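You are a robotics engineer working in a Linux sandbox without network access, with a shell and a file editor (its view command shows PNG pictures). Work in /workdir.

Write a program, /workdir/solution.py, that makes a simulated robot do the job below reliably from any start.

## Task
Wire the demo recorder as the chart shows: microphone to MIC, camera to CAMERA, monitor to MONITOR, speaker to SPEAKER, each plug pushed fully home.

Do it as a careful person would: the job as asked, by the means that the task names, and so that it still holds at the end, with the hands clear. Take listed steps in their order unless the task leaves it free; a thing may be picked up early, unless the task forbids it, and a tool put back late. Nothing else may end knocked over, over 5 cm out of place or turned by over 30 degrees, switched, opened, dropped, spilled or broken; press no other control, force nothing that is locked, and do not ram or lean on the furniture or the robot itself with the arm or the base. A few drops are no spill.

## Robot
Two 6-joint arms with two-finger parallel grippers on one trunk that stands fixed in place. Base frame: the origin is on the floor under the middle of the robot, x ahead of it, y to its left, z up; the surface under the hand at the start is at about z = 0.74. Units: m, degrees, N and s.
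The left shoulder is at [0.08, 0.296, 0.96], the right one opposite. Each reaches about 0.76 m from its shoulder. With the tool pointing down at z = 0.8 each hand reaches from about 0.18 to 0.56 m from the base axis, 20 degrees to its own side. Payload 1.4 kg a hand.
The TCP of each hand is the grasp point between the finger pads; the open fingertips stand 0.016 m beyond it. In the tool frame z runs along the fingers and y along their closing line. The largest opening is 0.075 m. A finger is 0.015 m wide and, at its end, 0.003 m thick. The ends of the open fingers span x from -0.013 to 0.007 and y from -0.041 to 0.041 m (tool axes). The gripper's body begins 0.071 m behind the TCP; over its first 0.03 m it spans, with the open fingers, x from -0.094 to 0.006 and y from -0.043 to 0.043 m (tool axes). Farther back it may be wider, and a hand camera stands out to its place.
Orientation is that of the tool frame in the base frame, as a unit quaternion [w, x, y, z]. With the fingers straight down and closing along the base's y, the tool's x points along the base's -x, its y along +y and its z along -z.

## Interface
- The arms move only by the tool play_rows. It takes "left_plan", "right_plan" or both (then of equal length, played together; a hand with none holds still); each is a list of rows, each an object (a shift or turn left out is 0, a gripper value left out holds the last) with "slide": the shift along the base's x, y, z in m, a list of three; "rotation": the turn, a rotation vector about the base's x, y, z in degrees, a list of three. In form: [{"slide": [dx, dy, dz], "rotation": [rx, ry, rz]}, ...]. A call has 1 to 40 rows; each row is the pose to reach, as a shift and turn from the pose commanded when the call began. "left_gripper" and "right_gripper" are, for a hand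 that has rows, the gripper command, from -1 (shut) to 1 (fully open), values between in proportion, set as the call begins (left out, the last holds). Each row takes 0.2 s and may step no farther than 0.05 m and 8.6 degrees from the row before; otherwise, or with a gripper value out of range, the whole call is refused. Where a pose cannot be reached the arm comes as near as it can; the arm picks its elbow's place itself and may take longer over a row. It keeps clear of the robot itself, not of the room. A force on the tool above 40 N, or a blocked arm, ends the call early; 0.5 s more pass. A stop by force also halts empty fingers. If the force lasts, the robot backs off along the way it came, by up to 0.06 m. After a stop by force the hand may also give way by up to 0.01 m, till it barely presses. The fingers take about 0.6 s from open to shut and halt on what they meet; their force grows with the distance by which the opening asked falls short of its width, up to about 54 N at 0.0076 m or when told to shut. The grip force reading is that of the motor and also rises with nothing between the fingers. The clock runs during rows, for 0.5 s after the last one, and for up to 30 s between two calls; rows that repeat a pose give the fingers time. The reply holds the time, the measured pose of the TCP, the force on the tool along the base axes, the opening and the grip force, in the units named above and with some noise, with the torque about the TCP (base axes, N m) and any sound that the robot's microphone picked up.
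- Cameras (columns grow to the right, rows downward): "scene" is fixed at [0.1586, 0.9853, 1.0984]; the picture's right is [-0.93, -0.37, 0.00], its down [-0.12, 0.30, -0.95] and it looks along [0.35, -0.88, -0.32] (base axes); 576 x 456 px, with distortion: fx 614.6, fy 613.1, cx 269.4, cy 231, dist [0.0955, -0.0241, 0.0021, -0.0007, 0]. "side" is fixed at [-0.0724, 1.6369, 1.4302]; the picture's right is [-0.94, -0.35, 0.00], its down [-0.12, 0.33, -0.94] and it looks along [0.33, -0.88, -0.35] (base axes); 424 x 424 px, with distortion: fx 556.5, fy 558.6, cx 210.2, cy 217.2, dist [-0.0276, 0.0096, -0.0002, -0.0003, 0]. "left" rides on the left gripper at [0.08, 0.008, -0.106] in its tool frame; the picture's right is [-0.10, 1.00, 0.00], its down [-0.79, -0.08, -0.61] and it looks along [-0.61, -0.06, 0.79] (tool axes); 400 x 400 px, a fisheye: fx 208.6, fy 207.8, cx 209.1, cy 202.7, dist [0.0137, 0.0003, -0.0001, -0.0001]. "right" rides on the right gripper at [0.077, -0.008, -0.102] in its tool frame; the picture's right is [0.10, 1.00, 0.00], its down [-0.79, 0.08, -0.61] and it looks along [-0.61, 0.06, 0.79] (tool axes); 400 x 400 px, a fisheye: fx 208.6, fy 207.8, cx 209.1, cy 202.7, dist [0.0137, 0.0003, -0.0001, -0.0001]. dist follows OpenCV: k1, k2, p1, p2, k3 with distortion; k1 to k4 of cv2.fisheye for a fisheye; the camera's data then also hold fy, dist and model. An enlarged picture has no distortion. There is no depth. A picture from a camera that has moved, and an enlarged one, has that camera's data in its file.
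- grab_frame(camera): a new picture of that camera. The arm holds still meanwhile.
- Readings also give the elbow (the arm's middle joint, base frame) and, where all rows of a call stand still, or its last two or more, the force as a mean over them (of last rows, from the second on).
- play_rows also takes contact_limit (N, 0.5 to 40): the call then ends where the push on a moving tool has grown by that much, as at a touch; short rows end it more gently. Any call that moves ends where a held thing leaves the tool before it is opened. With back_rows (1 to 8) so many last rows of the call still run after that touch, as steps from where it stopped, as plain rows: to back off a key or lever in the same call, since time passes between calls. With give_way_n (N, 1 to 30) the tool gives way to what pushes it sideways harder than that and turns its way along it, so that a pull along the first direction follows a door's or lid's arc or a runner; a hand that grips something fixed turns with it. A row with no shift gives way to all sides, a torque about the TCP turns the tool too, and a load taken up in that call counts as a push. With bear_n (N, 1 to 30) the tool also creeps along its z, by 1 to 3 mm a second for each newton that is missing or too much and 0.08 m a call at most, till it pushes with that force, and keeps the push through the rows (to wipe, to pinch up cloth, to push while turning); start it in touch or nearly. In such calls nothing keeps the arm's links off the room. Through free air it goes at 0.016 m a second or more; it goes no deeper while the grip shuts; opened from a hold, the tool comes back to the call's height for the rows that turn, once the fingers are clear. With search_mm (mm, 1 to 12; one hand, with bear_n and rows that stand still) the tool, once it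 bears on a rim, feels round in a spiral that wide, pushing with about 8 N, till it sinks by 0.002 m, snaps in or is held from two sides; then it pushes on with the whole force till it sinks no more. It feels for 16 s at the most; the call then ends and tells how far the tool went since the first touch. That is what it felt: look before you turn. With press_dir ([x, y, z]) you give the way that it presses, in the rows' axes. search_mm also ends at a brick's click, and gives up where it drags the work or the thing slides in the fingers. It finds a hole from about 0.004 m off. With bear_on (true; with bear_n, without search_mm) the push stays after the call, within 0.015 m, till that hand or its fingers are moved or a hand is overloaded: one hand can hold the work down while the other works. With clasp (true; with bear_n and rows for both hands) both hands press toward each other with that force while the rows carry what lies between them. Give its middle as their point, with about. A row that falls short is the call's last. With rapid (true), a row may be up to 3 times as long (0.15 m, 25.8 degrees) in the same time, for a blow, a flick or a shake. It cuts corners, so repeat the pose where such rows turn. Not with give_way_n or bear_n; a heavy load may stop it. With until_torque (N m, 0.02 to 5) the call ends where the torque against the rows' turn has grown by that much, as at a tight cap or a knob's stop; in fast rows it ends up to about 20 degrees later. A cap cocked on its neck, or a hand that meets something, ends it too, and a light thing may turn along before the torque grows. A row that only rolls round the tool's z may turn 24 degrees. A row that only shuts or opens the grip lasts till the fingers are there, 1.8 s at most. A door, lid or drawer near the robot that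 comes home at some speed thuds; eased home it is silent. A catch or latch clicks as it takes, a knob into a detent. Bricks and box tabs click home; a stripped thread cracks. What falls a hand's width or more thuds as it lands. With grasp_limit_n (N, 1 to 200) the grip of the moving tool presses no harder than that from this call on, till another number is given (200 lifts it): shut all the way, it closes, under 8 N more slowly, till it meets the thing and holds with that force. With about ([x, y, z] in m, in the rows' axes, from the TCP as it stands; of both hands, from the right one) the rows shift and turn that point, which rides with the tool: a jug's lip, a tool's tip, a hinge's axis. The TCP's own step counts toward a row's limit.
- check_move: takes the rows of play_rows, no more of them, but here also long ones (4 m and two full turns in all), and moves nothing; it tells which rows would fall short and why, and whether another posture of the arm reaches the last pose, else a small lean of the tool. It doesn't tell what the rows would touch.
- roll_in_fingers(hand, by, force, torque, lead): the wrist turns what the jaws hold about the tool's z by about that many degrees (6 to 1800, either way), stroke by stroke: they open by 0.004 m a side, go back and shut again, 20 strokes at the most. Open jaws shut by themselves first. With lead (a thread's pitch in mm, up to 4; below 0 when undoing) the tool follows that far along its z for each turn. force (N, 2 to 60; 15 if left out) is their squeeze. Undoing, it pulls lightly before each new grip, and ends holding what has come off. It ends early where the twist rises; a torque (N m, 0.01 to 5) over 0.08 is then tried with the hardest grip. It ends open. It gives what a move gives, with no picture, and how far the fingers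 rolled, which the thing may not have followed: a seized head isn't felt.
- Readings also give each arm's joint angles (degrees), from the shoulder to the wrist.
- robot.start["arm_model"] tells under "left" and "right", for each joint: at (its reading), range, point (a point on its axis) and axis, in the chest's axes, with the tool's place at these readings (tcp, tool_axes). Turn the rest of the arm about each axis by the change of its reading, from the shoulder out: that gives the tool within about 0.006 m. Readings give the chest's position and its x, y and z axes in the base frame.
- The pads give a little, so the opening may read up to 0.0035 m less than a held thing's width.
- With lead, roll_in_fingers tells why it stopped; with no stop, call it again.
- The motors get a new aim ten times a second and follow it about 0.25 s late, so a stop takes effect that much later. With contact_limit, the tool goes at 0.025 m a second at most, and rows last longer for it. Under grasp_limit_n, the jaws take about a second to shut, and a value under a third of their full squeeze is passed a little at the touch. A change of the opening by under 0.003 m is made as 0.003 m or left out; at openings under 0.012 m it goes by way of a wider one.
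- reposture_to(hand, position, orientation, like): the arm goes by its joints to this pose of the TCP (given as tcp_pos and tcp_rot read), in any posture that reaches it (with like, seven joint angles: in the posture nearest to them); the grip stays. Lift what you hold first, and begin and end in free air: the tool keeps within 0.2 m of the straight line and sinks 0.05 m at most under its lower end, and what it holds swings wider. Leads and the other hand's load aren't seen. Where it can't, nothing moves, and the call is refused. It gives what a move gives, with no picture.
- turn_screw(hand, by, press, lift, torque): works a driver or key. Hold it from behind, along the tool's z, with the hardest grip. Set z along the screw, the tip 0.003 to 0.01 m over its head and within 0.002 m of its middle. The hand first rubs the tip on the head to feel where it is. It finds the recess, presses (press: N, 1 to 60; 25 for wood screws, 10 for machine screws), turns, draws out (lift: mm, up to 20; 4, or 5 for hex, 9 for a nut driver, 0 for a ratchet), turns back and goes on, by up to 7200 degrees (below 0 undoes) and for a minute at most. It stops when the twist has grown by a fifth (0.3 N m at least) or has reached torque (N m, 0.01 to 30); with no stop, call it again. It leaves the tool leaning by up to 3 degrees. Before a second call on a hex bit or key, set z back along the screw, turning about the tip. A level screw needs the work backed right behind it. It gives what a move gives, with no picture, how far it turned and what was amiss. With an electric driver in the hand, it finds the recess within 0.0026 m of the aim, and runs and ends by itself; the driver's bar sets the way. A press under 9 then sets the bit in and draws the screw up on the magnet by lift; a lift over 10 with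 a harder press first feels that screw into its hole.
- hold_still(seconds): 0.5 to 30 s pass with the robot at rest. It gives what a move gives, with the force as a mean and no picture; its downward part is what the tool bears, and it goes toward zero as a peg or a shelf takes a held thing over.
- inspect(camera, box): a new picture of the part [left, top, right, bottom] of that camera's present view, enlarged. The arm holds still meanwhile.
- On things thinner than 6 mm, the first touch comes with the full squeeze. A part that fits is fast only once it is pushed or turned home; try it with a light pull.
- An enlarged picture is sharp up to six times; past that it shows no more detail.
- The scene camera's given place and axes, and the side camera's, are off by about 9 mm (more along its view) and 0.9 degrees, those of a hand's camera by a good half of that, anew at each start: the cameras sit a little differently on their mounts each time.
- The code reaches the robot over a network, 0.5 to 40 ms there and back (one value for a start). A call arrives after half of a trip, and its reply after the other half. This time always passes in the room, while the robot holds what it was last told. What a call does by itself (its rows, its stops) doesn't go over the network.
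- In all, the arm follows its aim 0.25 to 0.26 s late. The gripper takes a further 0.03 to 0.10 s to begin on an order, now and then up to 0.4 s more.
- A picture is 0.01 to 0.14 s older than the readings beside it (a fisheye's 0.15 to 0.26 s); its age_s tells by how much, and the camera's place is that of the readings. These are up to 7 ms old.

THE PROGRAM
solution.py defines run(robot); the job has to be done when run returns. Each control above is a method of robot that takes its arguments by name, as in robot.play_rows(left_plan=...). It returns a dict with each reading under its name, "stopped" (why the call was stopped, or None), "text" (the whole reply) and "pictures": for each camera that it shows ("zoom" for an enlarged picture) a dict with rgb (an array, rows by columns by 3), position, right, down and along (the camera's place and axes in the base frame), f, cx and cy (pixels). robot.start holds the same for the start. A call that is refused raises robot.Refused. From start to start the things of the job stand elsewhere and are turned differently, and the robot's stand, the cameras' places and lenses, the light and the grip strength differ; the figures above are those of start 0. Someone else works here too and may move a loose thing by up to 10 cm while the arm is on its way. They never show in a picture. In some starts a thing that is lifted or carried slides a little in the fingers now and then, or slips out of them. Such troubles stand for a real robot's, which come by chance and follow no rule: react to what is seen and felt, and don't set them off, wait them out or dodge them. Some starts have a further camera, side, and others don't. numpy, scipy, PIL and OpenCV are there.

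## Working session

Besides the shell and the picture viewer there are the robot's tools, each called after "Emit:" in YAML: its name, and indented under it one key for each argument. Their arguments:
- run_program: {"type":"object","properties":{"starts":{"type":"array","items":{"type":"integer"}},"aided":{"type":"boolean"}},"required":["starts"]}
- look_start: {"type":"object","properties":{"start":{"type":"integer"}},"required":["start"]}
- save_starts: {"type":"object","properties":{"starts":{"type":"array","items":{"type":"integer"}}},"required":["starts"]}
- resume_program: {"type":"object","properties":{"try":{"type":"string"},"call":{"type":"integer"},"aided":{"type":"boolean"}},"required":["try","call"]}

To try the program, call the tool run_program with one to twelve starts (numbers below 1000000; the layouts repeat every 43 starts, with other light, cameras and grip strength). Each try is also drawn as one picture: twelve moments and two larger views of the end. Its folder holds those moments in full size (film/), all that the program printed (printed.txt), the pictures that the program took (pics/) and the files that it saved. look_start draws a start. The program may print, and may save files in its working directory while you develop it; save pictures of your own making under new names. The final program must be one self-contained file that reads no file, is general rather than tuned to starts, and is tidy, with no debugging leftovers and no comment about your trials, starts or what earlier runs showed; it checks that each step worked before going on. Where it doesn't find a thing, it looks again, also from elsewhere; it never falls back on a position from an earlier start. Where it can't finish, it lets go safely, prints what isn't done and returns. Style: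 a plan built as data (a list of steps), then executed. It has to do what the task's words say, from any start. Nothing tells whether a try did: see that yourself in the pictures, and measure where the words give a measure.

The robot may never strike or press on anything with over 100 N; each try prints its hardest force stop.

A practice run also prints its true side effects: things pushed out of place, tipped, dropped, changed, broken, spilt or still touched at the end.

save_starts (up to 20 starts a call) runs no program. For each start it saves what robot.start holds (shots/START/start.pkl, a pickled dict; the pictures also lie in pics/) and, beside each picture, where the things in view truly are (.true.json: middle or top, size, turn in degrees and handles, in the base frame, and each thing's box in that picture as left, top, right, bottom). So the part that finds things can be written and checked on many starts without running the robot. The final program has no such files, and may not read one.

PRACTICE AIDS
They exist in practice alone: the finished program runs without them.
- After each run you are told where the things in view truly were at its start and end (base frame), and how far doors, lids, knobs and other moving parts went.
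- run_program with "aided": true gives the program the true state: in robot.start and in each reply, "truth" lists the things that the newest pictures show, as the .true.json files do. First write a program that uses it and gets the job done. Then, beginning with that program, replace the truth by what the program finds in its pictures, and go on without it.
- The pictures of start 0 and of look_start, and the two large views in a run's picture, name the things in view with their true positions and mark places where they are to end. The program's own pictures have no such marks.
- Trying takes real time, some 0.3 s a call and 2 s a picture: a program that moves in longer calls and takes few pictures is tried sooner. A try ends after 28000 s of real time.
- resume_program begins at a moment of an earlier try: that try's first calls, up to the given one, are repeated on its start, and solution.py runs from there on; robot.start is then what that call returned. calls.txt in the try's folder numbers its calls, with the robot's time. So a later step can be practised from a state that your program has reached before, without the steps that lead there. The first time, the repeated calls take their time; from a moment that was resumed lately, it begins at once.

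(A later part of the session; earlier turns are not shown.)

```bash
cd /workdir; cat src/c_arm.py src/z_run.py dev/trace.py
```

```text
# ---------------------------------------------------------------- an arm, its camera and its calibration

FULL_OPENING = 0.075
TILT = 32
# The grip frame sits where the fingertips hold a plug, x along the plug; the tool leans forward over it.
TOOL_IN_GRIP = pose(turn=(0, -TILT * DEG, 0)) @ pose(turn=np.diag([-1.0, 1, -1])) @ pose((0, 0, -0.012))
GRIP_IN_TOOL = inverse(TOOL_IN_GRIP)
FRICTION = np.array([0.37, 0.38, 0.36, 0.63, 0.63, 0.6]) * DEG
FRICTION_PER_LOAD = 0.1 * DEG
STIFFNESS = np.array([80, 80, 80, 10, 10, 10])
STAND_TOP = ((-0.3, 0.155), (-0.425, 0.425), (0, 0.83))
FINGERTIP = np.array([0.005, 0.0015, 0.016])

# Calibration: stand (shift, turn), joint offsets, joint sag, camera mount (shift, turn), play (shift, turn).
STAND, OFFSETS, SAG, MOUNT, PLAY = (slice(k, k + 6) for k in range(0, 30, 6))
CALIBRATION_MEAN = np.r_[np.zeros(12), np.array([0, 0.04, 0.04, 0.6, 0.3, 0]) * DEG, np.zeros(12)]
CALIBRATION_SPREAD = np.r_[0.03, 0.03, 0.008, np.array([1.0, 1.2, 4]) * DEG,
                           np.array([0.1, 1.5, 1.5, 2.5, 2.5, 2.5]) * DEG,
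                           np.array([0.01, 0.08, 0.08, 0.4, 0.7, 0.01]) * DEG,
                           0.005, 0.005, 0.01, np.full(3, 0.55 * DEG),
                           np.full(3, 0.0008), np.full(3, 0.25 * DEG)]


def grip_pose(x, y, z, heading, pitch=0, roll=0):
    """A pose of the grip frame; a positive pitch lifts its nose."""
    return pose((x, y, z), Rotation.from_euler("ZYX", (heading, -pitch, roll), degrees=True).as_matrix())


def hand_solids(opening, margin):
    """Convex solids, in the tool frame, that enclose the fingers and the gripper's body."""
    inner = opening / 2 - margin
    sections = ((0.016 + margin, -0.0055, 0.0065, 0.003), (-0.023, -0.043, 0.007, 0.016),
                (-0.037, -0.062, 0.007, 0.022), (-0.048, -0.095, 0.007, 0.026), (-0.07, -0.095, 0.007, 0.03))
    rings = [corners((front - margin, back + margin), (inner, inner + thickness + 2 * margin), (z,))
             for z, front, back, thickness in sections]
    fingers = [np.vstack(pair) * (1, side, 1) for side in (1, -1) for pair in zip(rings, rings[1:])]
    slices = np.linspace(-0.06, 0.06, 5)
    return fingers + [corners((-0.094, 0.012 + margin), ys, (-0.2, -0.062 + margin)) for ys in zip(slices, slices[1:])]


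@functools.lru_cache(None)
def hand_points(opening):
    """Points all over the hand, its wrist and its camera, in the tool frame."""
    solids = hand_solids(opening, 0.0)[:8] + [corners((-0.094, 0.006), (-0.045, 0.045), (-0.1, -0.062)),
                                              corners((-0.08, -0.008), (-0.036, 0.036), (-0.24, -0.1)),
                                              corners((0.065, 0.1), (-0.025, 0.025), (-0.125, -0.09))]
    shares = np.linspace(0, 1, 5)[:, None, None, None]
    points = [(solid[:, None] * shares + solid * (1 - shares)).reshape(-1, 3) for solid in solids]
    points = np.vstack(points)
    return points[np.unique(np.round(points / 0.008), axis=0, return_index=True)[1]]


def find_fingertip(view, tool, opening, side):
    """Pixel of one fingertip in an enlarged picture that shows it against the bench, or None."""
    tip = apply(tool, (FINGERTIP + (0, opening / 2, 0)) * (1, side, 1))
    outward = unit(view.project(tip + 0.01 * tool[:3, 2]) - view.project(tip))
    image = cv2.GaussianBlur(view.rgb, (0, 0), 1.2)
    reach = np.dstack(np.meshgrid(*map(np.arange, view.size))) @ outward
    bench = np.median(image[reach > np.percentile(reach, 70), 0])
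    dark = cv2.morphologyEx(np.uint8(image[..., 0] < 0.62 * bench), cv2.MORPH_OPEN, np.ones((3, 3)))
    count, labels = cv2.connectedComponents(dark)
    sizes = np.bincount(labels[reach < np.percentile(reach, 25)], minlength=count)[1:]
    if not sizes.size or not 0.03 < (labels == 1 + sizes.argmax()).mean() < 0.6:
        return None
    finger = labels == 1 + sizes.argmax()
    millimetre = view.focal[0] * 0.001 / view.local(tip)[2]
    end = reach[finger].max()
    nose = np.argwhere(finger & (reach > end - 1.5 * millimetre))[:, ::-1]
    if nose.min() < 3 or nose.max() > view.size[0] - 4 or np.ptp(nose[:, 0]) > 7 * millimetre:
        return None
    middle = nose.mean(0)
    return middle + outward * (end - middle @ outward)


class Arm:
    """One arm: where it truly is in the row frame, how to get it somewhere, and what its camera sees."""

    def __init__(self, robot, readings, name, obstacles):
        self.robot, self.readings, self.name, self.obstacles = robot, readings, name, obstacles
        self.side = 1 if name == "left" else -1
        self.chain = Chain(readings["arm_model"][name],
                           pose(readings["chest position"], np.array(readings["chest axes"]).T))
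        self.row = np.eye(4)
        self.state, self.covariance = CALIBRATION_MEAN.copy(), np.diag(CALIBRATION_SPREAD ** 2)
        self.camera = inverse(self.tool_read) @ View(readings["pictures"][name]).read
        self.aim, self.lead, self.sag = self.joints, np.zeros(6), np.zeros(6)
        self.heard_snap = False

    # -- readings

    def reading(self, what):
        return np.array(self.readings[f"{self.name}_{what}"], float)

    @property
    def opening(self):
        return float(self.reading("width"))

    @property
    def tool_read(self):
        return pose(self.reading("tcp_pos"), Rotation.from_quat(np.roll(self.reading("tcp_rot"), -1)).as_matrix())

    @property
    def joints(self):
        return self.chain.solve(self.tool_read, self.reading("joint angles")[self.chain.used] * DEG)[0]

    @property
    def grip(self):
        """True pose of the grip frame."""
        return self.model(self.joints)(self.state) @ GRIP_IN_TOOL

    # -- calibration

    def model(self, joints):
        """The true pose of the tool at these joint readings, as a function of the calibration."""
        load, shoulder = self.chain.load(joints), pose(self.chain.points[0])
        before, after = inverse(self.row) @ shoulder, inverse(shoulder)

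        def tool(state):
            bent = self.chain.forward(joints + state[OFFSETS] + state[SAG] * load)[0]
            return before @ pose(*state[STAND].reshape(2, 3)) @ after @ bent @ pose(*state[PLAY].reshape(2, 3))
        return tool

    def mount(self, state):
        """Pose of the camera in the tool frame."""
        return self.camera @ pose(*state[MOUNT].reshape(2, 3))

    def camera_model(self, view):
        joints = self.chain.solve(view.read @ inverse(self.camera), self.joints)[0]
        tool = self.model(joints)
        return lambda state: tool(state) @ self.mount(state)

    def forget_play(self, before):
        """After a move the play in the joints has settled anew, the more so the longer the move was."""
        step = gap(self.tool_read, before)
        keep = np.ones(len(self.state))
        keep[PLAY] = 0.93 * np.exp(-np.linalg.norm(step[:3]) / 0.15 - np.linalg.norm(step[3:]) / 0.7)
        self.state = self.state * keep
        self.covariance = self.covariance * np.outer(keep, keep) + np.diag((1 - keep ** 2) * CALIBRATION_SPREAD ** 2)

    def register(self, views, search=0.005, least=4):
        """Refines the calibration on the lettering in pictures taken from one place; True if enough was seen."""
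        camera, state = self.camera_model(views[0]), self.state.copy()
        for view in views:
            view.frame = camera(state)
        hidden = [self.hidden(view, 0.0) for view in views]
        if search > 0.008:
            state[:3] -= self.row[:3, :3] @ common_shift(views[0], search, hidden[0])[1]
        for radius in (0.012, 0.007, 0.004) if search > 0.008 else (search,):
            for view in views:
                view.frame = camera(state)
            found = [one for view, mask in zip(views, hidden) for one in sight_marks(view, radius, mask)]
            if len(found) < least:
                break
            state, covariance = fit(lambda trial: sighting_errors(camera(trial), found).ravel(),
                                    self.state, self.covariance, state)
        agreed = (np.linalg.norm(sighting_errors(camera(state), found), axis=1) < 3).sum() if found else 0
        good = agreed >= max(least, 0.6 * len(found))
        if good:
            self.state, self.covariance = state, covariance
        for view in views:
            view.frame = camera(self.state)
        return good

    def grip_under_load(self, search):
        """Pose of the grip while it pushes and the arm bends, from a picture; None if too little is seen."""
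        saved = self.state, self.covariance.copy()
        self.covariance[PLAY, PLAY] += np.diag(np.r_[np.full(3, 0.005), np.full(3, 1.5 * DEG)] ** 2)
        seen = self.register([self.look()], search)
        grip = self.grip if seen else None
        self.state, self.covariance = saved
        return grip

    def calibrate_fingertips(self):
        """Refines the camera's mount on the two open fingertips; True if both were seen where they can be."""
        found = []
        for side in (1, -1):
            tip = (FINGERTIP + (0, self.opening / 2, 0)) * (1, side, 1)
            view = self.zoom(apply(self.grip @ TOOL_IN_GRIP, tip), 0.024)
            pixel = find_fingertip(view, view.frame @ inverse(self.mount(self.state)), self.opening, side)
            if pixel is None:
                return False
            found.append(Sighting(tip, unit(np.r_[(pixel - view.centre) / view.focal, 1]), 0.002))
        state, covariance = fit(lambda trial: sighting_errors(self.mount(trial), found).ravel(),
                                self.state, self.covariance, outlier=100)
        change = (state - self.state)[MOUNT]
        if change @ np.linalg.solve(self.covariance[MOUNT, MOUNT], change) > 30:
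            return False
        self.state, self.covariance = state, covariance
        return True

    # -- pictures

    def placed(self, picture):
        view = View(picture)
        view.frame = self.camera_model(view)(self.state)
        return view

    def look(self):
        return self.placed(self.robot.grab_frame(camera=self.name)["pictures"][self.name])

    def zoom(self, point, radius):
        """An enlarged picture of a ball about a point."""
        lens = View(self.readings["pictures"][self.name])
        lens.frame = self.grip @ TOOL_IN_GRIP @ self.mount(self.state)
        half = np.clip(lens.focal[0] * radius / np.linalg.norm(lens.local(point)), 24, 120)
        x, y = np.clip(lens.project(point), half + 1, lens.size - half - 1)
        box = [int(round(edge)) for edge in (x - half, y - half, x + half, y + half)]
        return self.placed(self.robot.inspect(camera=self.name, box=box)["pictures"]["zoom"])

    def hidden(self, view, margin):
        """Mask of the pixels that the hand itself covers in its own picture."""
        tool = view.frame @ inverse(self.mount(self.state))
        return view.cover(apply(tool, solid) for solid in hand_solids(self.opening, margin))

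    # -- motion

    def joints_for(self, grip, near=None):
        """Joint readings at which the grip truly has this pose, and by how much (m) they miss it."""
        joints = self.joints if near is None else near
        for _ in range(2):
            error = inverse(self.model(joints)(self.state) @ inverse(self.chain.forward(joints)[0]))
            joints, miss = self.chain.solve(error @ grip @ TOOL_IN_GRIP, joints)
        return joints, miss

    def command(self, call, **arguments):
        before = self.tool_read
        reply = call(**arguments)
        self.readings.update({key: value for key, value in reply.items() if key != "pictures"})
        self.forget_play(before)
        return reply

    def play(self, rows, opening=None, **options):
        if opening is not None:
            options[f"{self.name}_gripper"] = float(np.clip(2 * opening / FULL_OPENING - 1, -1, 1))
        plan = [{"slide": row[:3].tolist(), "rotation": (row[3:] / DEG).tolist()} for row in rows]
        return self.command(self.robot.play_rows, **{f"{self.name}_plan": plan}, **options)

    def follow(self, targets, rest=2, **options):
        """Sends the motors through these aims (joint angles), with what the arm sags added."""
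        aims = [self.chain.forward(self.aim)[0]]
        for target in targets:
            before, self.aim = self.aim, target + self.sag
            step = gap(self.chain.forward(self.aim)[0], aims[-1])
            parts = int(max(np.linalg.norm(step[:3]) / 0.042, np.linalg.norm(step[3:]) / (7.8 * DEG))) + 1
            aims += [self.chain.forward(aim)[0] for aim in np.linspace(before, self.aim, parts + 1)[1:]]
        aims += aims[-1:] * rest
        while len(aims) > 1:
            count = next((k for k in range(2, len(aims)) if k > 40
                          or np.linalg.norm(gap(aims[k], aims[0])[3:]) > 150 * DEG), len(aims))
            reply = self.play([gap(goal, aims[0]) for goal in aims[1:count]], **options)
            self.heard_snap |= "snap" in reply["text"]
            if reply["stopped"] or "out of reach" in reply["text"]:
                self.aim, self.lead = self.joints, np.zeros(6)
                raise Trouble(f"the {self.name} arm was stopped: {reply['stopped'] or 'out of reach'}")
            aims = aims[count - 1:]

    def led(self, path):
        """Aims for a list of joint readings: each joint is led by its friction in the way that it moves."""
        anchor, aims = self.joints, []
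        friction = FRICTION + FRICTION_PER_LOAD * np.abs(self.chain.load(path[-1]))
        for joints in path:
            moving = np.abs(joints - anchor) > 0.08 * DEG
            self.lead = np.where(moving, np.sign(joints - anchor) * friction, self.lead)
            anchor = np.where(moving, joints, anchor)
            aims.append(anchor + self.lead)
        return aims

    def drive(self, path, touching=False, **options):
        """Follows a list of joint readings; where it ends in free air, it notes how much the arm sags there."""
        self.follow(self.led(path), **options)
        if not touching and np.abs(self.joints - path[-1]).max() < 3 * DEG:
            self.sag = self.sag + 0.85 * (path[-1] - self.joints)

    def strain(self, point, force):
        """How far the aim has to lie beyond the joints for this force (row frame) at a point of the hand."""
        _, points, axes = self.chain.forward(self.joints)
        to_read = self.tool_read @ GRIP_IN_TOOL @ inverse(self.grip)
        return np.cross(axes, apply(to_read, point) - points) @ to_read[:3, :3] @ force / STIFFNESS

    def relax(self):
        self.follow([self.joints])
        self.lead = np.zeros(6)

    def azimuth(self, point):
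        """The heading from the shoulder to a point."""
        aside = np.asarray(point)[:2] - apply(inverse(self.row), self.chain.points[0])[:2]
        return np.arctan2(aside[1], aside[0]) / DEG

    def numbers(self, grip):
        """The arguments of grip_pose for a pose, with the heading that lies within the wrist's half turn."""
        heading, dip, roll = Rotation.from_matrix(grip[:3, :3]).as_euler("ZYX", degrees=True)
        ahead = self.azimuth(grip[:3, 3])
        return np.r_[grip[:3, 3], ahead + wrap(heading - ahead), -dip, roll]

    def clearance(self, grip, opening):
        """Distance from the hand to the devices and the plugs in them."""
        return distance_to(self.obstacles, apply(grip @ TOOL_IN_GRIP, hand_points(round(opening, 3))))

    def reach(self, grip, near=None, spare=0.0):
        """Joint readings for a pose, or None if the arm can't take it with so much (m) to spare."""
        joints, miss = self.joints_for(grip, near)
        tool = self.chain.forward(joints)[0]
        camera = apply(tool, self.camera[:3, 3])
        free = min(distance_to([STAND_TOP], camera[None]) - 0.033, distance_to([STAND_TOP], tool[None, :3, 3]) - 0.055,
                   np.linalg.norm((camera - self.chain.points[0])[:2]) - 0.09,
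                   0.3 * (np.minimum(joints - self.chain.limits[:, 0], self.chain.limits[:, 1] - joints).min() - DEG),
                   0.1 * (joints[2] - 20 * DEG))
        return joints if miss < 0.0005 and free > spare else None

    def route(self, goals, stride=0.024, margin=0.012):
        """Joint readings along straight lines through these poses, eased at the end; None if the way is not free."""
        stops, opening = [self.numbers(self.grip)], self.opening
        margin = min(margin, *(self.clearance(grip, opening) - 0.002 for grip in (self.grip, goals[-1])))
        for goal in map(self.numbers, goals):
            length = max(np.linalg.norm((goal - stops[-1])[:3]), 0.27 * DEG * np.linalg.norm((goal - stops[-1])[3:]))
            stops += list(np.linspace(stops[-1], goal, int(length / stride) + 2)[1:])
        if length > 0.008:
            stops[-1:] = [stops[-2] + share * (stops[-1] - stops[-2]) for share in (0.6, 0.9, 1)]
        path = [self.joints]
        for stop in stops[1:]:
            grip = grip_pose(*stop)
            path.append(self.reach(grip, path[-1], -0.002) if self.clearance(grip, opening) > margin else None)
            if path[-1] is None:
                return None
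        return path[1:]

    def go(self, *goals, stride=0.024, **options):
        path = self.route(goals, stride)
        if path is None:
            raise Trouble("the way is not free")
        self.drive(path, **options)

    def travel(self, goal, **options):
        """Goes to a pose by way of the free air over the bench."""
        start, end = self.numbers(self.grip), self.numbers(goal)
        middle = (start + end) / 2
        for height, vias in [(height, vias) for height in (0.075, 0.11, 0.16) for vias in
                             ([], [np.r_[-0.13, middle[1:4], -20, 0]], [np.r_[-0.08, middle[1:4], -10, 0]],
                              [np.r_[-0.13, start[1:4], -20, 0], np.r_[-0.13, end[1:4], -20, 0]])]:
            stops = [np.r_[stop[:2], max(stop[2], height), stop[3:]] for stop in (start, *vias, end)]
            path = self.route([grip_pose(*stop) for stop in stops[int(start[2] >= height):]]
                              + [goal] * int(end[2] < height))
            if path is not None:
                return self.drive(path, **options)
        raise Trouble("no way leads there")

    def set_opening(self, opening, **options):
        self.play([np.zeros(6)] * 4, opening, **options)


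def run(robot):
    job = Wiring(robot)
    for step in PLAN:
        try:
            if step.stage is None and not any(earlier.lead is step.lead for earlier in job.done):
                raise Trouble("the lead's other plug is not in")
            job.connect(step)
            job.done.append(step)
        except Trouble as trouble:
            print(f"Not done: {step.lead.colour} plug in {step.socket}: {trouble}")
    for name in job.ready:
        job.park(job.arms[name])


# ======================= development tracing (not part of the final program)
import pickle, time, os, traceback, functools as _ft
np.set_printoptions(suppress=True, linewidth=200, precision=1)
_LOG = open('trace.txt', 'w'); KEEP = []; _R = {}
def say(*a): print('%4d' % len(_R['r'].log), *a, file=_LOG, flush=True)
def show(T): return 'None' if T is None else '(%.1f %.1f %.1f | %.1f %.1f %.1f)' % (*T[:3, 3] * 1000, *Rotation.from_matrix(T[:3, :3]).as_euler('ZYX', degrees=True))
def g6(d): return d * [1e3, 1e3, 1e3, 57.3, 57.3, 57.3]
class Recorder:
    def __init__(self, robot, offset=0):
        self._r = robot; self.start = robot.start; self.Refused = robot.Refused; self.log = [None] * offset
    def __getattr__(self, name):
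        f = getattr(self._r, name)
        def call(**k):
            r = f(**k); self.log.append((name, k, {a: b for a, b in r.items() if a != 'pictures'}))
            odd = [l for l in r.get('text', '').split('\n') if l and not l.startswith(('clock', 'left_', 'right_', 'chest')) and 'joints allow' not in l and not l.startswith('stops so far')]
            if odd and name not in ('grab_frame', 'inspect', 'check_move'): say('   [%s]' % name, ' | '.join(odd))
            return r
        return call
def keep(tag, view, **k):
    d = dict(view.__dict__); d['rgb'] = cv2.imencode('.jpg', np.uint8(view.rgb), [cv2.IMWRITE_JPEG_QUALITY, 97, cv2.IMWRITE_JPEG_SAMPLING_FACTOR, cv2.IMWRITE_JPEG_SAMPLING_FACTOR_444])[1]
    if 'hidden' in k: k['hidden'] = np.packbits(k['hidden'])
    KEEP.append(dict(tag=tag, call=len(_R['r'].log), view=d, **k)); return len(KEEP) - 1
def wrap_(owner, name, after=None, before=None):
    f = owner[name] if isinstance(owner, dict) else getattr(owner, name)
    @_ft.wraps(f)
    def g(*a, **k):
        _R.setdefault('stack', []).append(name)
        try:
            c = before(*a, **k) if before else None
            r = f(*a, **k)
            if after: after(r, c, *a, **k)
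            return r
        except Trouble as t:
            if not getattr(t, 'said', 0): say('!!', '/'.join(_R['stack']), t); t.said = 1
            raise
        finally: _R['stack'].pop()
    if isinstance(owner, dict): owner[name] = g
    else: setattr(owner, name, g)
def caller(): return _R['stack'][-2] if len(_R['stack']) > 1 else ''
def _fit(r, c, view, lead, guess, spread, hidden, *a, **k):
    i = keep(caller(), view, P=r[0], guess=guess, lead=lead.colour, hidden=hidden, spread=spread)
    say('  fit#%d' % i, caller(), show(r[0]), 'q %.2f' % r[1], 'rel', show(inverse(guess) @ r[0]))
def _spot(r, c, view, lead, hidden):
    i = keep('spot', view, P=r[0][1] if r else None, lead=lead.colour, hidden=hidden); say('  spot#%d' % i, [('%.2f' % s, '%.0f %.0f %.0f' % (*P[:2, 3] * 1000, heading_of(P))) for s, P in r])
def _reg(r, c, arm, views, *a, **k):
    d = g6(gap(arm.grip, c))
    if not r or caller() in ('find_devices', 'calibrate'): say('  reg#%d' % keep('reg', views[0], hidden=arm.hidden(views[0], 0.0)), caller(), r, d)
def scene(tag='scene'):
    keep(tag, View(_R['r'].grab_frame(camera='scene')['pictures']['scene']))
def snap(job, name):
    d = dict(job.__dict__); d.pop('robot'); d['calls'] = len(_R['r'].log)
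    d['arms'] = {n: {k: (dict(v.__dict__) if k == 'chain' else v) for k, v in a.__dict__.items() if k != 'robot'} for n, a in job.arms.items()}
    d['done'] = [s.socket for s in job.done]; d['lodged'] = [s.socket for s in job.lodged]; d['set_aside'] = [k.colour for k in job.set_aside]; d['last_seen'] = {k.colour: v for k, v in job.last_seen.items()}
    pickle.dump(d, open(f'snap_{name}.pkl', 'wb'))
def restore(job, path):
    d = pickle.load(open(path, 'rb')); _R['r'].log = [None] * d.pop('calls')
    for n, v in d['arms'].items():
        c = Chain.__new__(Chain); c.__dict__.update(v['chain']); v['chain'] = c
        a = Arm.__new__(Arm); a.__dict__.update(v); a.robot = _R['r']; d['arms'][n] = a
    d['done'] = [s for s in PLAN if s.socket in d['done']]; d['lodged'] = {s for s in PLAN if s.socket in d['lodged']}; d['last_seen'] = {s.lead: d['last_seen'][s.lead.colour] for s in PLAN if s.lead.colour in d['last_seen']}
    d['set_aside'] = {s.lead for s in PLAN if s.lead.colour in d.get('set_aside', ())}
    d.setdefault('tipping', globals().get('TIP', 1)); job.__dict__.update(d); job.robot = _R['r']
G = globals()
wrap_(G, 'fit_plug', _fit); wrap_(G, 'spot_plugs', _spot)
wrap_(G, 'guess_rows', lambda r, c, v: say('  rows', [show(x) for x in r]))
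wrap_(Arm, 'register', _reg, lambda arm, *a, **k: arm.grip)
wrap_(Arm, 'calibrate_fingertips', lambda r, c, arm: say('  tips', r, g6(arm.state[MOUNT])))
for n in ('go', 'travel', 'grip_under_load'): wrap_(Arm, n)
wrap_(Wiring, 'tip_over', lambda r, c, job, arm, *a: (say(' tipped', show(arm.grip)), keep('tipped', arm.look())))
for n in ('find_devices', 'identify', 'survey', 'look_down', 'insert', 'carry', 'lay_down', 'let_go', 'park', 'push_again', 'attempt'): wrap_(Wiring, n)
wrap_(Wiring, 'see_hold', lambda r, c, *a: say(' hold', show(r)))
wrap_(Wiring, 'measure_hold')
wrap_(Wiring, 'in_the_way', lambda r, c, *a: say(' in the way', r))
wrap_(Wiring, 'lay_aside', lambda r, c, job, arm, lead, p: (say(' laid aside', show(arm.grip)), job.survey(arm, lead, (-0.05, arm.side * 0.45), 0.17)))
wrap_(Wiring, 'seen_in_socket', lambda r, c, *a: say(' in socket', show(r)))
wrap_(Wiring, 'calibrate', lambda r, c, job, arm: (say('calibrated', arm.name, 'row', show(job.row)), snap(job, 'cal_' + arm.name)))
wrap_(Wiring, 'connect', lambda r, c, job, step: say('DONE', step.socket), lambda job, step: (say('== step', step.socket), snap(job, step.socket)))
wrap_(Wiring, 'find_plug', lambda r, c, *a: say(' plug', show(r)))
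wrap_(Wiring, 'take', lambda r, c, job, arm, lead, plug, grip: say(' took at', show(grip), 'w %.1f' % (arm.opening * 1000)))
wrap_(Wiring, 'turn_round', lambda r, c, job, arm, *a: say(' laid', show(arm.grip)))
wrap_(Wiring, 'recover', None, lambda job, arm, step: (say(' recover w %.1f' % (arm.opening * 1000)), keep('recover', arm.look())))
wrap_(Wiring, 'push', lambda r, c, job, arm, tip, seen, places, forces: _R.update(push='F %.0f f %s w %.1f' % (np.max(forces), arm.reading('force').round(), arm.opening * 1000) + (' from %s' % ((seen[:3, 3] - places[0]) * 1000) if caller() == 'touch' else '')))
wrap_(Wiring, 'feel', lambda r, c, *a: say('  ' + caller(), show(r), _R.pop('push', '')))
for n in ('enter', 'press_home', 'touch'): wrap_(Wiring, n)
RESUME = globals().get('RESUME')
if globals().get('ONLY'): PLAN[:] = [s for s in PLAN if s.hand == ONLY]
_init = Wiring.__init__
def _new(self, robot):
    if RESUME: restore(self, RESUME); PLAN[:] = [s for s in PLAN if s not in self.done]
    else: _init(self, robot)
    _R['job'] = self
Wiring.__init__ = _new
_run = run
def run(robot):
    _R['r'] = robot = Recorder(robot); t0 = time.time()
    try: _run(robot)
    except Exception: traceback.print_exc(file=_LOG); raise
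    finally:
        say('real %.0f s cpu %.0f s' % (time.time() - t0, time.process_time()))
        pickle.dump(KEEP, open('keep.pkl', 'wb')); pickle.dump(robot.log, open('log.pkl', 'wb'))
```

```bash
cd /workdir; cat src/d_plugs.py
```

```text
# ---------------------------------------------------------------- the plugs and how they are seen

# A plug's frame sits in the middle of its body, x toward the pin. Sections are (width, height).
# A pin that has sunk deeper than `entry` is in its socket, not on the rim.
Lead = namedtuple("Lead", "colour body pin pin_length entry")
RED = Lead("red", (0.0147, 0.0147), (0.0063, 0.0063), 0.030, 0.0028)
GREY = Lead("grey", (0.021, 0.012), (0.014, 0.0045), 0.009, 0.0011)
BLACK = Lead("black", (0.021, 0.012), (0.014, 0.0045), 0.009, 0.0011)
GREEN = Lead("green", (0.012, 0.012), (0.0035, 0.0035), 0.014, 0.0018)
BODY_END, RELIEF_END = 0.016, -0.026
EDGE_KERNEL = np.float32([[1, 2, 3, 4, 5, 0, -5, -4, -3, -2, -1]]) / 15


def ring(x, width, height):
    """Points round a cross-section: a circle, or a rectangle with rounded corners."""
    angle = np.arange(24) * 15 * DEG + 7.5 * DEG
    round_part = np.c_[np.cos(angle), np.sin(angle)]
    radius = width / 2 if width == height else 0.0016
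    return np.c_[np.full(24, x), np.sign(round_part) * (np.array([width, height]) / 2 - radius) + radius * round_part]


def plug_solids(lead):
    """Body, strain relief and pin, as convex solids."""
    tip, blunt = BODY_END + lead.pin_length, np.array(lead.pin) - 0.4 * lead.pin[1]
    edge = 0.0003 if lead.body[0] == lead.body[1] else 0.0011
    return (np.vstack([ring(end * (BODY_END - inset), *(np.array(lead.body) - 2 * (edge - inset)))
                       for end in (1, -1) for inset in (0, edge)]),
            np.vstack([ring(RELIEF_END, 0.0055, 0.0055), ring(-BODY_END, 0.008, 0.008)]),
            np.vstack([ring(BODY_END, *lead.pin), ring(tip - 0.3 * lead.pin[1], *lead.pin), ring(tip, *blunt)]))


def ramp(values, low, high):
    return np.float32(np.clip((values - low) / (high - low), 0, 1))


def tones_of(view):
    return np.log(cv2.GaussianBlur(view.rgb, (0, 0), 1.0 if view.model is None else 0.5) + 10)


def likeness(view, lead, hidden):
    """Per pixel, from 0 to 1: how much it looks like this lead's plastic, and how little like the bench."""
    tones = tones_of(view)
    free = tones[~hidden & (view.rgb.sum(2) > 150)][::7]
    warmth = np.where(abs(free[:, 0] - free[:, 1] - 0.12) < 0.22, free[:, 0] - free[:, 2], -1)
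    wood = np.median(free[warmth >= np.percentile(warmth, 75) - 0.08], axis=0)
    red, green, blue = (tones - wood).transpose(2, 0, 1)
    neutral = ramp(blue - red, 0.06, 0.26)
    plain = ramp(abs(red - green), 0.5, 0.3)
    plastic = {"red": ramp(red - green + 0.7 * np.maximum(blue - green, 0), 0.12, 0.42),
               "green": ramp(green - red, 0.15, 0.45),
               "grey": neutral * plain * ramp(green, -0.95, -0.7),
               "black": ramp(red, -0.55, -1.0) * plain}[lead.colour]
    return plastic, np.max([plastic, neutral, ramp(red, -0.55, -0.9)], axis=0)


def outline(view, solids, plug, hidden):
    """Points of the plug (in its frame) on its silhouette, their outward normals in the picture, and their solids."""
    shapes = [np.float32(view.project(apply(plug, solid))) for solid in solids]
    hulls = [cv2.convexHull(shape, returnPoints=False)[:, 0] for shape in shapes]
    spacing = 0.0012 * view.focal[0] / np.linalg.norm(view.local(plug[:3, 3]))
    found = []
    for part, (solid, shape, hull) in enumerate(zip(solids, shapes, hulls)):
        closed = np.r_[hull, hull[0]]
        run = np.r_[0, np.cumsum(np.linalg.norm(np.diff(shape[closed], axis=0), axis=1))]
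        for place in np.arange(spacing / 2, run[-1], spacing):
            edge = np.searchsorted(run, place) - 1
            share = (place - run[edge]) / (run[edge + 1] - run[edge])
            first, second = closed[edge:edge + 2]
            pixel = shape[first] + share * (shape[second] - shape[first])
            normal = unit((shape[second] - shape[first])[::-1] * (1, -1))
            normal *= np.sign(normal @ (pixel - shape.mean(0)))
            beyond = pixel + 0.7 * spacing * normal
            if not (0 <= beyond.min() and (beyond < view.size - 1).all()) or hidden[int(beyond[1]), int(beyond[0])]:
                continue
            if all(cv2.pointPolygonTest(shapes[other][hulls[other]], beyond.tolist(), False) < 0
                   for other in range(len(solids)) if other != part):
                found.append((solid[first] + share * (solid[second] - solid[first]), normal, part))
    return [np.array(column) for column in zip(*found)] if len(found) > 8 else None


def fit_plug(view, lead, guess, spread, hidden, reaches=(0.005, 0.003, 0.0015, 0.001)):
    """Fits a plug's silhouette to a picture: its pose, and the share of the silhouette that was found there."""
    images, solids = (*likeness(view, lead, hidden), tones_of(view)), plug_solids(lead)
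    step = 0.0002 * view.focal[0] / np.linalg.norm(view.local(guess[:3, 3]))
    state, agreed, prior = np.zeros(7), 0, np.diag(np.r_[spread, step] ** 2)
    for reach in reaches:
        edge = outline(view, solids, guess @ pose(state[:3], state[3:6]), hidden)
        if edge is None:
            return guess, 0
        points, normals, parts = edge

        def pixels(trial):
            return view.project(apply(guess @ pose(trial[:3], trial[3:6]), points)) + trial[6] * normals

        offsets = np.arange(-int(reach / 0.0002) - 5, int(reach / 0.0002) + 6) * step
        lines = np.float32(pixels(state)[:, None] + offsets[:, None] * normals[:, None])
        plastic, foreign, tones = (cv2.filter2D(cv2.remap(image, lines[..., 0], lines[..., 1], cv2.INTER_LINEAR,
                                                          borderMode=cv2.BORDER_REPLICATE), -1, EDGE_KERNEL)[:, 5:-5]
                                   for image in images)
        contrast = np.abs(tones).max(2)
        drops = 0.65 * np.where(parts[:, None] == 2, foreign, plastic) + 0.55 * contrast / (contrast + 0.15)
        offsets = offsets[5:-5]
        best = (drops * (1 - 0.3 * (offsets / offsets[-1]) ** 2)).argmax(1)
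        near = np.maximum(drops, 0) ** 2 * (abs(offsets - offsets[best][:, None]) < 2.5 * step) + 1e-9
        seen = pixels(state) + (near @ offsets / near.sum(1))[:, None] * normals
        weight = ramp(drops.max(1), 0.12, 0.5) * np.where(parts == 2, 0.6, 1)

        def errors(trial):
            return ((pixels(trial) - seen) * normals).sum(1) / (1.5 * step)

        state = fit(lambda trial: errors(trial) * weight, np.zeros(7), prior, state, 2.0, 4)[0]
        agreed = np.mean(((abs(errors(state)) < 2.2) * (weight > 0.25))[parts < 2]) if (parts < 2).any() else 0
    return guess @ pose(state[:3], state[3:6]), agreed


def fit_lying(view, lead, guess, spread, hidden):
    """Fits a plug that lies on the bench; a flat one may also stand on its narrow side."""
    (x, y), heading, (width, height) = guess[:2, 3], heading_of(guess), lead.body
    flat = fit_plug(view, lead, level(x, y, height / 2, heading), spread, hidden)
    if width == height or flat[1] > 0.85:
        return flat
    upright = fit_plug(view, lead, grip_pose(x, y, width / 2, heading, 0, 90), spread[[0, 2, 1, 3, 5, 4]], hidden)
    return upright if upright[1] > flat[1] + 0.1 else flat


def plastic_on(view, lead, hidden, frame, xs, ys):
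    """Map of this lead's plastic on a patch of a frame's xy plane, in steps of 1 mm; one half where it is hidden."""
    x, y = np.mgrid[slice(*xs, 0.001), slice(*ys, 0.001)]
    points = apply(frame, np.dstack([x, y, 0 * x]))
    shown = view.sees(points) & (view.sample(points, np.float32(hidden)) == 0)
    return np.where(shown, view.sample(points, likeness(view, lead, hidden)[0]), 0.5)


def spot_plugs(view, lead, hidden):
    """Likely poses of this lead's plugs on the bench, with their scores, best first."""
    step, half = 0.001, 30
    x, y = np.mgrid[-0.22:0.22:step, -0.22:0.22:step]
    plane = np.dstack([x + view.frame[0, 3], y + view.frame[1, 3], np.full_like(x, lead.body[1] / 2)])
    steep = unit(view.frame[:3, 3] - plane)[..., 2] > 0.5
    shown = np.float32(view.sees(plane) & steep & (view.sample(plane, np.float32(hidden)) == 0))
    plastic, foreign = (view.sample(plane, image) * shown for image in likeness(view, lead, hidden))
    foreign = np.maximum(0.4 * (1 - shown), 0.5 * (foreign + plastic))
    offsets = np.dstack(np.mgrid[-half:half + 1, -half:half + 1] * step)
    scores = []
    for heading in range(0, 360, 10):
        ahead, aside = (offsets @ level(0, 0, 0, heading)[:2, :2]).transpose(2, 0, 1)
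        aside = abs(aside) - lead.body[0] / 2
        body = (abs(ahead) < BODY_END) & (aside < 0)
        relief = (ahead < -BODY_END) & (ahead > RELIEF_END - 0.003) & (aside < 0.003 - lead.body[0] / 2)
        around = (abs(ahead) < 0.027) & (aside < 0.009) & (aside > 0.003)
        around |= (abs(abs(ahead) - 0.023) < 0.004) & (aside > 0.006 - lead.body[0] / 2) & (aside < 0.003) & (ahead < 0)
        around |= (abs(ahead - (0.028 if lead is GREY else 0.023)) < 0.004) & (aside < 0.003)
        scores.append(cv2.filter2D(plastic, -1, np.float32(0.85 * body / body.sum() + 0.15 * relief / relief.sum()))
                      - cv2.filter2D(foreign, -1, np.float32(around / around.sum())))
    on_top = (plane[..., 0] > BENCH_EDGE + 0.003) & (abs(plane[..., 1]) < BENCH_SIDE - 0.003)
    best, turn, found = np.max(scores, axis=0) * on_top, np.argmax(scores, axis=0), []
    while best.max() > 0.4 and len(found) < 4:
        at = np.unravel_index(best.argmax(), best.shape)
        found.append((best[at], level(*plane[at], 10 * turn[at])))
        best[np.linalg.norm(plane - plane[at], axis=2) < 0.04] = 0
    return found
```

```bash
cd /workdir; sed -n 1,270p src/e_job.py
```

```text
# ---------------------------------------------------------------- the job

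# One plug to put in: the hand, the lead and the socket. The first plug of a lead is laid down at `stage` (y) to be
# taken from behind, and then draws the lead along the line `track` (x), so that the second plug comes to lie there.
# A `neighbour` is a lead that still lies loose beside it, and may have to be lifted out of the way.
Step = namedtuple("Step", "hand lead socket stage track neighbour", defaults=(None, None, None))
PLAN = [Step("left", RED, "MIC", 0.22, -0.12, GREY), Step("left", RED, "microphone"),
        Step("left", GREY, "CAMERA", 0.32, -0.14), Step("left", GREY, "camera"),
        Step("right", BLACK, "MONITOR", -0.2, -0.12, GREEN), Step("right", BLACK, "monitor"),
        Step("right", GREEN, "SPEAKER", -0.26, -0.12), Step("right", GREEN, "speaker")]

# How far a plug may be from where it is thought to be: along, across and up; roll, pitch and heading.
ON_BENCH = np.array((0.005, 0.005, 0.0005, DEG, DEG, 10 * DEG))
IN_FINGERS = (0.002, 0.0003, 0.0012, DEG, 4 * DEG, 0.7 * DEG)
IN_SOCKET = (0.004, 0.0005, 0.0005, DEG, DEG, DEG)
PINCH = 0.007
DROOP = np.array([0, 0, 0.0007])
AHEAD, ACROSS = np.array([1.0, 0, 0]), np.array([0, 1.0, 1])
FORCES = (4, 7, 11, 15, 18, 20, 25, 29, 31, 31, 31)
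STEADY_FORCE = 20
BENDING = np.array([0.00029, 0, 0.00019])
ROCKING = np.array([(0, 0, 0), (0, 0, -3), (0, 0, -4), (0, 0, 0), (0, 0, 3), (0, 0, 0), (0, 2, -1), (0, 2.5, 0),
                    (0, 0, 0), (0, -2, -1), (0, -2.5, 0), (0, 0, 0)])
FINGER_ENDS = apply(TOOL_IN_GRIP, corners((-0.0055, 0.0065), (-0.008, 0.008), (0.0155,)))


def socket_pose(name):
    return level(0, SOCKETS[name][0] / 1000, SOCKET_HEIGHT, 0)


def tip_of(lead):
    return pose((BODY_END + lead.pin_length, 0, 0))


def raised(grip, height):
    return pose((0, 0, height)) @ grip


def on_bench(grip):
    """The same pose at the height where the fingertips touch the bench."""
    return raised(grip, -apply(grip, FINGER_ENDS)[:, 2].min())


class Wiring:
    """The state of the job, and the skills that its steps are made of."""

    def __init__(self, robot):
        self.readings, self.obstacles = dict(robot.start), list(FIXTURES)
        self.arms = {name: Arm(robot, self.readings, name, self.obstacles) for name in ("left", "right")}
        self.robot, self.row, self.ready, self.tipping = robot, None, set(), 1
        self.last_seen, self.done, self.lodged, self.set_aside = {}, [], set(), set()

    # -- getting the bearings

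    def find_devices(self, arm):
        """Looks at the panels from a safe distance until their lettering is recognised."""
        views = [View(picture) for name, picture in self.readings["pictures"].items() if name != "side"]
        for attempt in range(9):
            rows = [self.row] if self.row is not None and attempt < 3 else guess_rows(views)
            if not rows:
                x, y = ((0.3, 0.27), (0.34, 0.15), (0.24, 0.42))[attempt % 3]
                with suppress(Trouble):
                    arm.go(raised(arm.grip, 1.05 - arm.tool_read[2, 3]),
                           inverse(arm.row) @ grip_pose(x, arm.side * y, 1.05, 0, -20))
                views = [View(self.robot.grab_frame(camera=name)["pictures"][name]) for name in ("scene", *self.arms)]
                continue
            row = rows[attempt // 3 % len(rows)]
            for each in self.arms.values():
                if each.name not in self.ready:
                    each.row = row
                if each is not arm:
                    self.park(each)
            with suppress(Trouble):
                arm.travel(grip_pose(-0.13, arm.side * (0.13, 0.03, 0.22)[attempt % 3], 0.17, 0, 4))
            view = arm.look()
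            for turn in (0, 6, -6, 12, -12):
                arm.row = row @ level(0, 0, 0, turn)
                if arm.register([view], 0.08, 8):
                    self.row = arm.tool_read @ GRIP_IN_TOOL @ inverse(arm.grip)
                    return
            view.frame = view.read
            views.append(view)
        raise Trouble("the devices were not found")

    def calibrate(self, arm):
        """Teaches the arm where its camera and its fingertips truly are."""
        self.find_devices(arm)
        side, tips, sights = arm.side, False, 0
        for x, y, z, heading, pitch in ((-0.1, 0.05, 0.12, 0, 0), (-0.11, 0.2, 0.08, 0, -32), (-0.1, 0.26, 0.12, 0, 0),
                                        (-0.12, 0.3, 0.08, -40, 0), (-0.12, 0.1, 0.08, 45, 0),
                                        (-0.09, 0.1, 0.07, 0, -32), (-0.09, 0.17, 0.05, 0, 0)):
            try:
                arm.travel(grip_pose(x, side * y, z, side * heading, pitch))
            except Trouble:
                continue
            sights += arm.register([arm.look()], 0.03)
            tips = tips or pitch < 0 and arm.calibrate_fingertips()
        if sights < 3 or not tips:
            raise Trouble(f"the {arm.name} arm could not get its bearings")
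        self.ready.add(arm.name)

    # -- finding a plug

    def masked(self, arm, view, margin=0.002):
        """Mask of what the hand, the devices and the seated plugs cover in a picture."""
        boxes = [np.array(box) + (-0.003, 0.003) for box in self.obstacles]
        parts = [corners(xs, ys, zs) for xs, span, zs in boxes
                 for cuts in [np.linspace(*span, 1 + int(np.ptp(span) / 0.08 + 1))] for ys in zip(cuts, cuts[1:])]
        return arm.hidden(view, margin) | view.cover(parts)

    def look_down(self, arm, x, y, height):
        """Brings the camera over a place on the bench, as nearly as the arm can."""
        for back, heading, pitch in [(back, heading, pitch) for back in (-0.02, 0.03, -0.07, 0.08, 0.13)
                                     for heading in (0, 35 * arm.side) for pitch in (-32, -17)]:
            grip = level(x, y, height, heading) @ grip_pose(-back, 0, 0, 0, pitch)
            if arm.reach(grip, spare=0.005) is not None and arm.clearance(grip, FULL_OPENING) > 0.025:
                return arm.travel(grip, opening=FULL_OPENING)
        raise Trouble("no view of that place")

    def survey(self, arm, lead, place, height):
        """Looks down on a place: likely poses of this lead's plugs round it."""
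        try:
            self.look_down(arm, *place, height)
        except Trouble:
            return []
        view = arm.look()
        arm.register([view])
        return [guess for _, guess in spot_plugs(view, lead, self.masked(arm, view))]

    def identify(self, arm, lead, guess):
        """The exact pose of a plug that lies about there, or None if there is none."""
        view = arm.zoom(guess[:3, 3], 0.05)
        hidden, fits = self.masked(arm, view), []
        for flip in (0, 180):
            plug, agreed = fit_lying(view, lead, guess @ level(0, 0, 0, flip), ON_BENCH, hidden)
            behind = level(*plug[:2, 3], plug[2, 3] - 0.002, heading_of(plug))
            cable = plastic_on(view, lead, hidden, behind, (-0.043, -0.031), (-0.007, 0.008))
            fits.append((agreed + 0.4 * cable.max(1).mean(), agreed, plug))
        _, agreed, plug = max(fits, key=lambda one: one[0])
        return plug if agreed > 0.6 else None

    def find_plug(self, arm, lead, first, usual):
        """A loose plug of the lead: the one that was last seen or, of an untouched lead, the one toward the robot."""
        side, spare = arm.side, None
        expected = self.last_seen.get(lead, np.array((-0.25, usual[1]) if first else usual))
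        for count, place in enumerate([self.last_seen.get(lead, usual), usual, (-0.1, 0.27 * side), (-0.08, 0.47 * side),
                                       (-0.1, 0.1 * side), (0.08, 0.42 * side), (-0.1, -0.05 * side)]):
            guesses = self.survey(arm, lead, place, 0.1 if count < 2 else 0.14)
            for guess in sorted(guesses, key=lambda one: np.linalg.norm(one[:2, 3] - expected)):
                if np.linalg.norm(guess[:2, 3] - place) > 0.07:
                    place = guess[:2, 3]
                    guess = min(self.survey(arm, lead, place, 0.1), default=guess,
                                key=lambda one: np.linalg.norm(one[:2, 3] - place))
                plug = self.identify(arm, lead, guess)
                if plug is not None and (not first or plug[0, 3] < 0.03 or abs(heading_of(plug)) > 90):
                    self.last_seen[lead] = plug[:2, 3]
                    return plug
                spare = spare if plug is None else plug
        if spare is None:
            raise Trouble(f"no loose {lead.colour} plug was found")
        return spare

    def in_the_way(self, arm, step, plug):
        """Whether the neighbouring lead lies where the fingers will close on this plug, or where it is to be laid."""
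        view = arm.look()
        hidden, half = self.masked(arm, view), step.lead.body[0] / 2 + 0.011
        near = [plastic_on(view, step.neighbour, hidden, level(*plug[:3, 3], heading_of(plug)), xs, (-width, width))
                for xs, width in (((-0.02, BODY_END - 0.002), half), ((-0.055, -0.02), 0.01))]
        return (sum((patch > 0.6).sum() for patch in near) > 25
                or any(score > 0.6 and abs(other[1, 3]) < abs(step.stage) + 0.06
                       for score, other in spot_plugs(view, step.neighbour, hidden)))

    # -- taking and laying down

    def choose_grasp(self, arm, lead, plug, flips, pitches, rolls, skews):
        """The least awkward free and reachable pose of the grip on a lying plug, or None."""
        options = itertools.product(flips, pitches, rolls, skews)
        for flip, pitch, roll, skew in sorted(options, key=lambda option: 2.5 * abs(option[2]) + abs(option[3])):
            x, y, _ = apply(plug, (0 if flip else 0.001 - PINCH, 0, 0))
            grip = on_bench(grip_pose(x, y, 0, heading_of(plug) + flip + skew, pitch, roll))
            if (all(arm.clearance(raised(grip, height), self.span(lead)) > 0.004 for height in (0, 0.04, 0.07))
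                    and all(arm.reach(raised(grip, height), spare=0.006) is not None for height in (0, 0.07))):
                return grip
        return None

    def any_grasp(self, arm, lead, plug):
        """A pose of the grip in which a plug can at least be moved, from its front if that can be done."""
        grip = self.choose_grasp(arm, lead, plug, (180, 0), (-24, -32, -12, 0, 10, -45), (0, 12, -12, 24, -24),
                                 (0, 7, -7, 14, -14, 21, -21, 32, -32, 45, -45))
        if grip is None:
            raise Trouble(f"the {lead.colour} plug is out of reach")
        return grip

    @staticmethod
    def span(lead):
        return lead.body[0] + 0.016

    @staticmethod
    def holds(arm, lead):
        return abs(arm.opening + 0.0014 - lead.body[0]) < 0.0016

    def take(self, arm, lead, plug, grip):
        """Picks a plug up from the bench; its pose in the grip, if it was taken from behind."""
        arm.travel(raised(grip, 0.03), opening=self.span(lead))
        arm.register([arm.look()])
        view = arm.zoom(plug[:3, 3], 0.04)
        seen, agreed = fit_lying(view, lead, plug, 0.4 * ON_BENCH, arm.hidden(view, 0.001))
        if agreed < 0.35:
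            raise Trouble("the plug is no longer there")
        if agreed > 0.6:
            grip = pose(gap(seen, plug)[:3] * (1, 1, 0)) @ grip
        arm.go(raised(grip, 0.012), raised(grip, -0.002), stride=0.01, touching=True)
        if gap(arm.grip, grip)[2] > 0.003:
            raise Trouble("something lies under the fingers")
        arm.set_opening(0)
        arm.go(raised(grip, 0.035))
        if not lead.body[1] - 0.003 < arm.opening < lead.body[0] + 0.0015:
            raise Trouble("the fingers did not get the plug")
        return inverse(grip) @ level(*grip[:2, 3], lead.body[1] / 2, heading_of(grip)) @ pose((PINCH, 0, 0))

    def tip_over(self, arm, lead, grip):
        """Rolls a flat plug that stands between the open fingers onto a broad face, each time to the other side."""
        self.tipping, touch = -self.tipping, (arm.opening - lead.body[1]) / 2
        arc = ((0, 0.013), (touch, 0.014), (touch + 0.011, 0.018), (touch + 0.024, 0.019))
        for way in (self.tipping, -self.tipping):
            path = arm.route([pose(way * aside * grip[:3, 1]) @ raised(grip, up) for aside, up in arc], 0.004, 0.003)
            if path is not None:
                return arm.drive(path)

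    def lay_down(self, arm, lead):
        """Lowers the hand to the bench where it is, lets go, sees that the plug lies flat, and rises."""
        grip, upright = on_bench(arm.grip), 0.009 < arm.opening < lead.body[0] - 0.006
        arm.go(raised(grip, 0.012), raised(grip, 0.001), stride=0.015, touching=True)
        arm.set_opening(self.span(lead) + 0.008)
        self.last_seen[lead] = grip[:2, 3]
        if upright:
            self.tip_over(arm, lead, grip)
        arm.go(raised(arm.grip, 0.06))

    def turn_round(self, arm, step, plug):
        """Lays a plug where and so that it can be taken from behind."""
        grip = self.any_grasp(arm, step.lead, plug)
        flip = 180 * (plug[:2, 0] @ grip[:2, 0] < 0)
        pitch, roll = arm.numbers(grip)[4:]
        side = arm.side
        if step.stage is not None:
            stop, wanted = (-0.135, step.stage), -50 * side
            via = (-0.14, side * max(side * plug[1, 3], side * step.stage + 0.1))
        else:
            stop, wanted = (-0.11, side * np.clip(side * plug[1, 3], 0.22, 0.27)), 40 * side
            via = stop
        ahead = arm.azimuth(stop)
        turn = wrap(wanted + flip - ahead)
        for share in np.arange(1, 0, -0.04):
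            goal = raised(on_bench(grip_pose(*stop, 0, ahead + share * turn, pitch, roll)), 0.03)
            if arm.reach(goal, spare=0.008) is not None and arm.clearance(goal, 0.04) > 0.01:
                break
        self.take(arm, step.lead, plug, grip)
        halfway = (arm.numbers(goal)[3] + arm.numbers(grip)[3]) / 2
        arm.go(grip_pose(*via, 0.05, halfway, min(pitch, -20)), goal)
        self.lay_down(arm, step.lead)

    def lay_aside(self, arm, lead, clear_of):
        """Lifts a whole lead off the bench by its near plug, and lays it out straight, away from a place."""
        self.set_aside.add(lead)
        plug = self.find_plug(arm, lead, True, (-0.08, clear_of[1]))
        grip = self.any_grasp(arm, lead, plug)
        lane = arm.side * (0.5 if abs(clear_of[1]) < 0.44 else 0.36)
```

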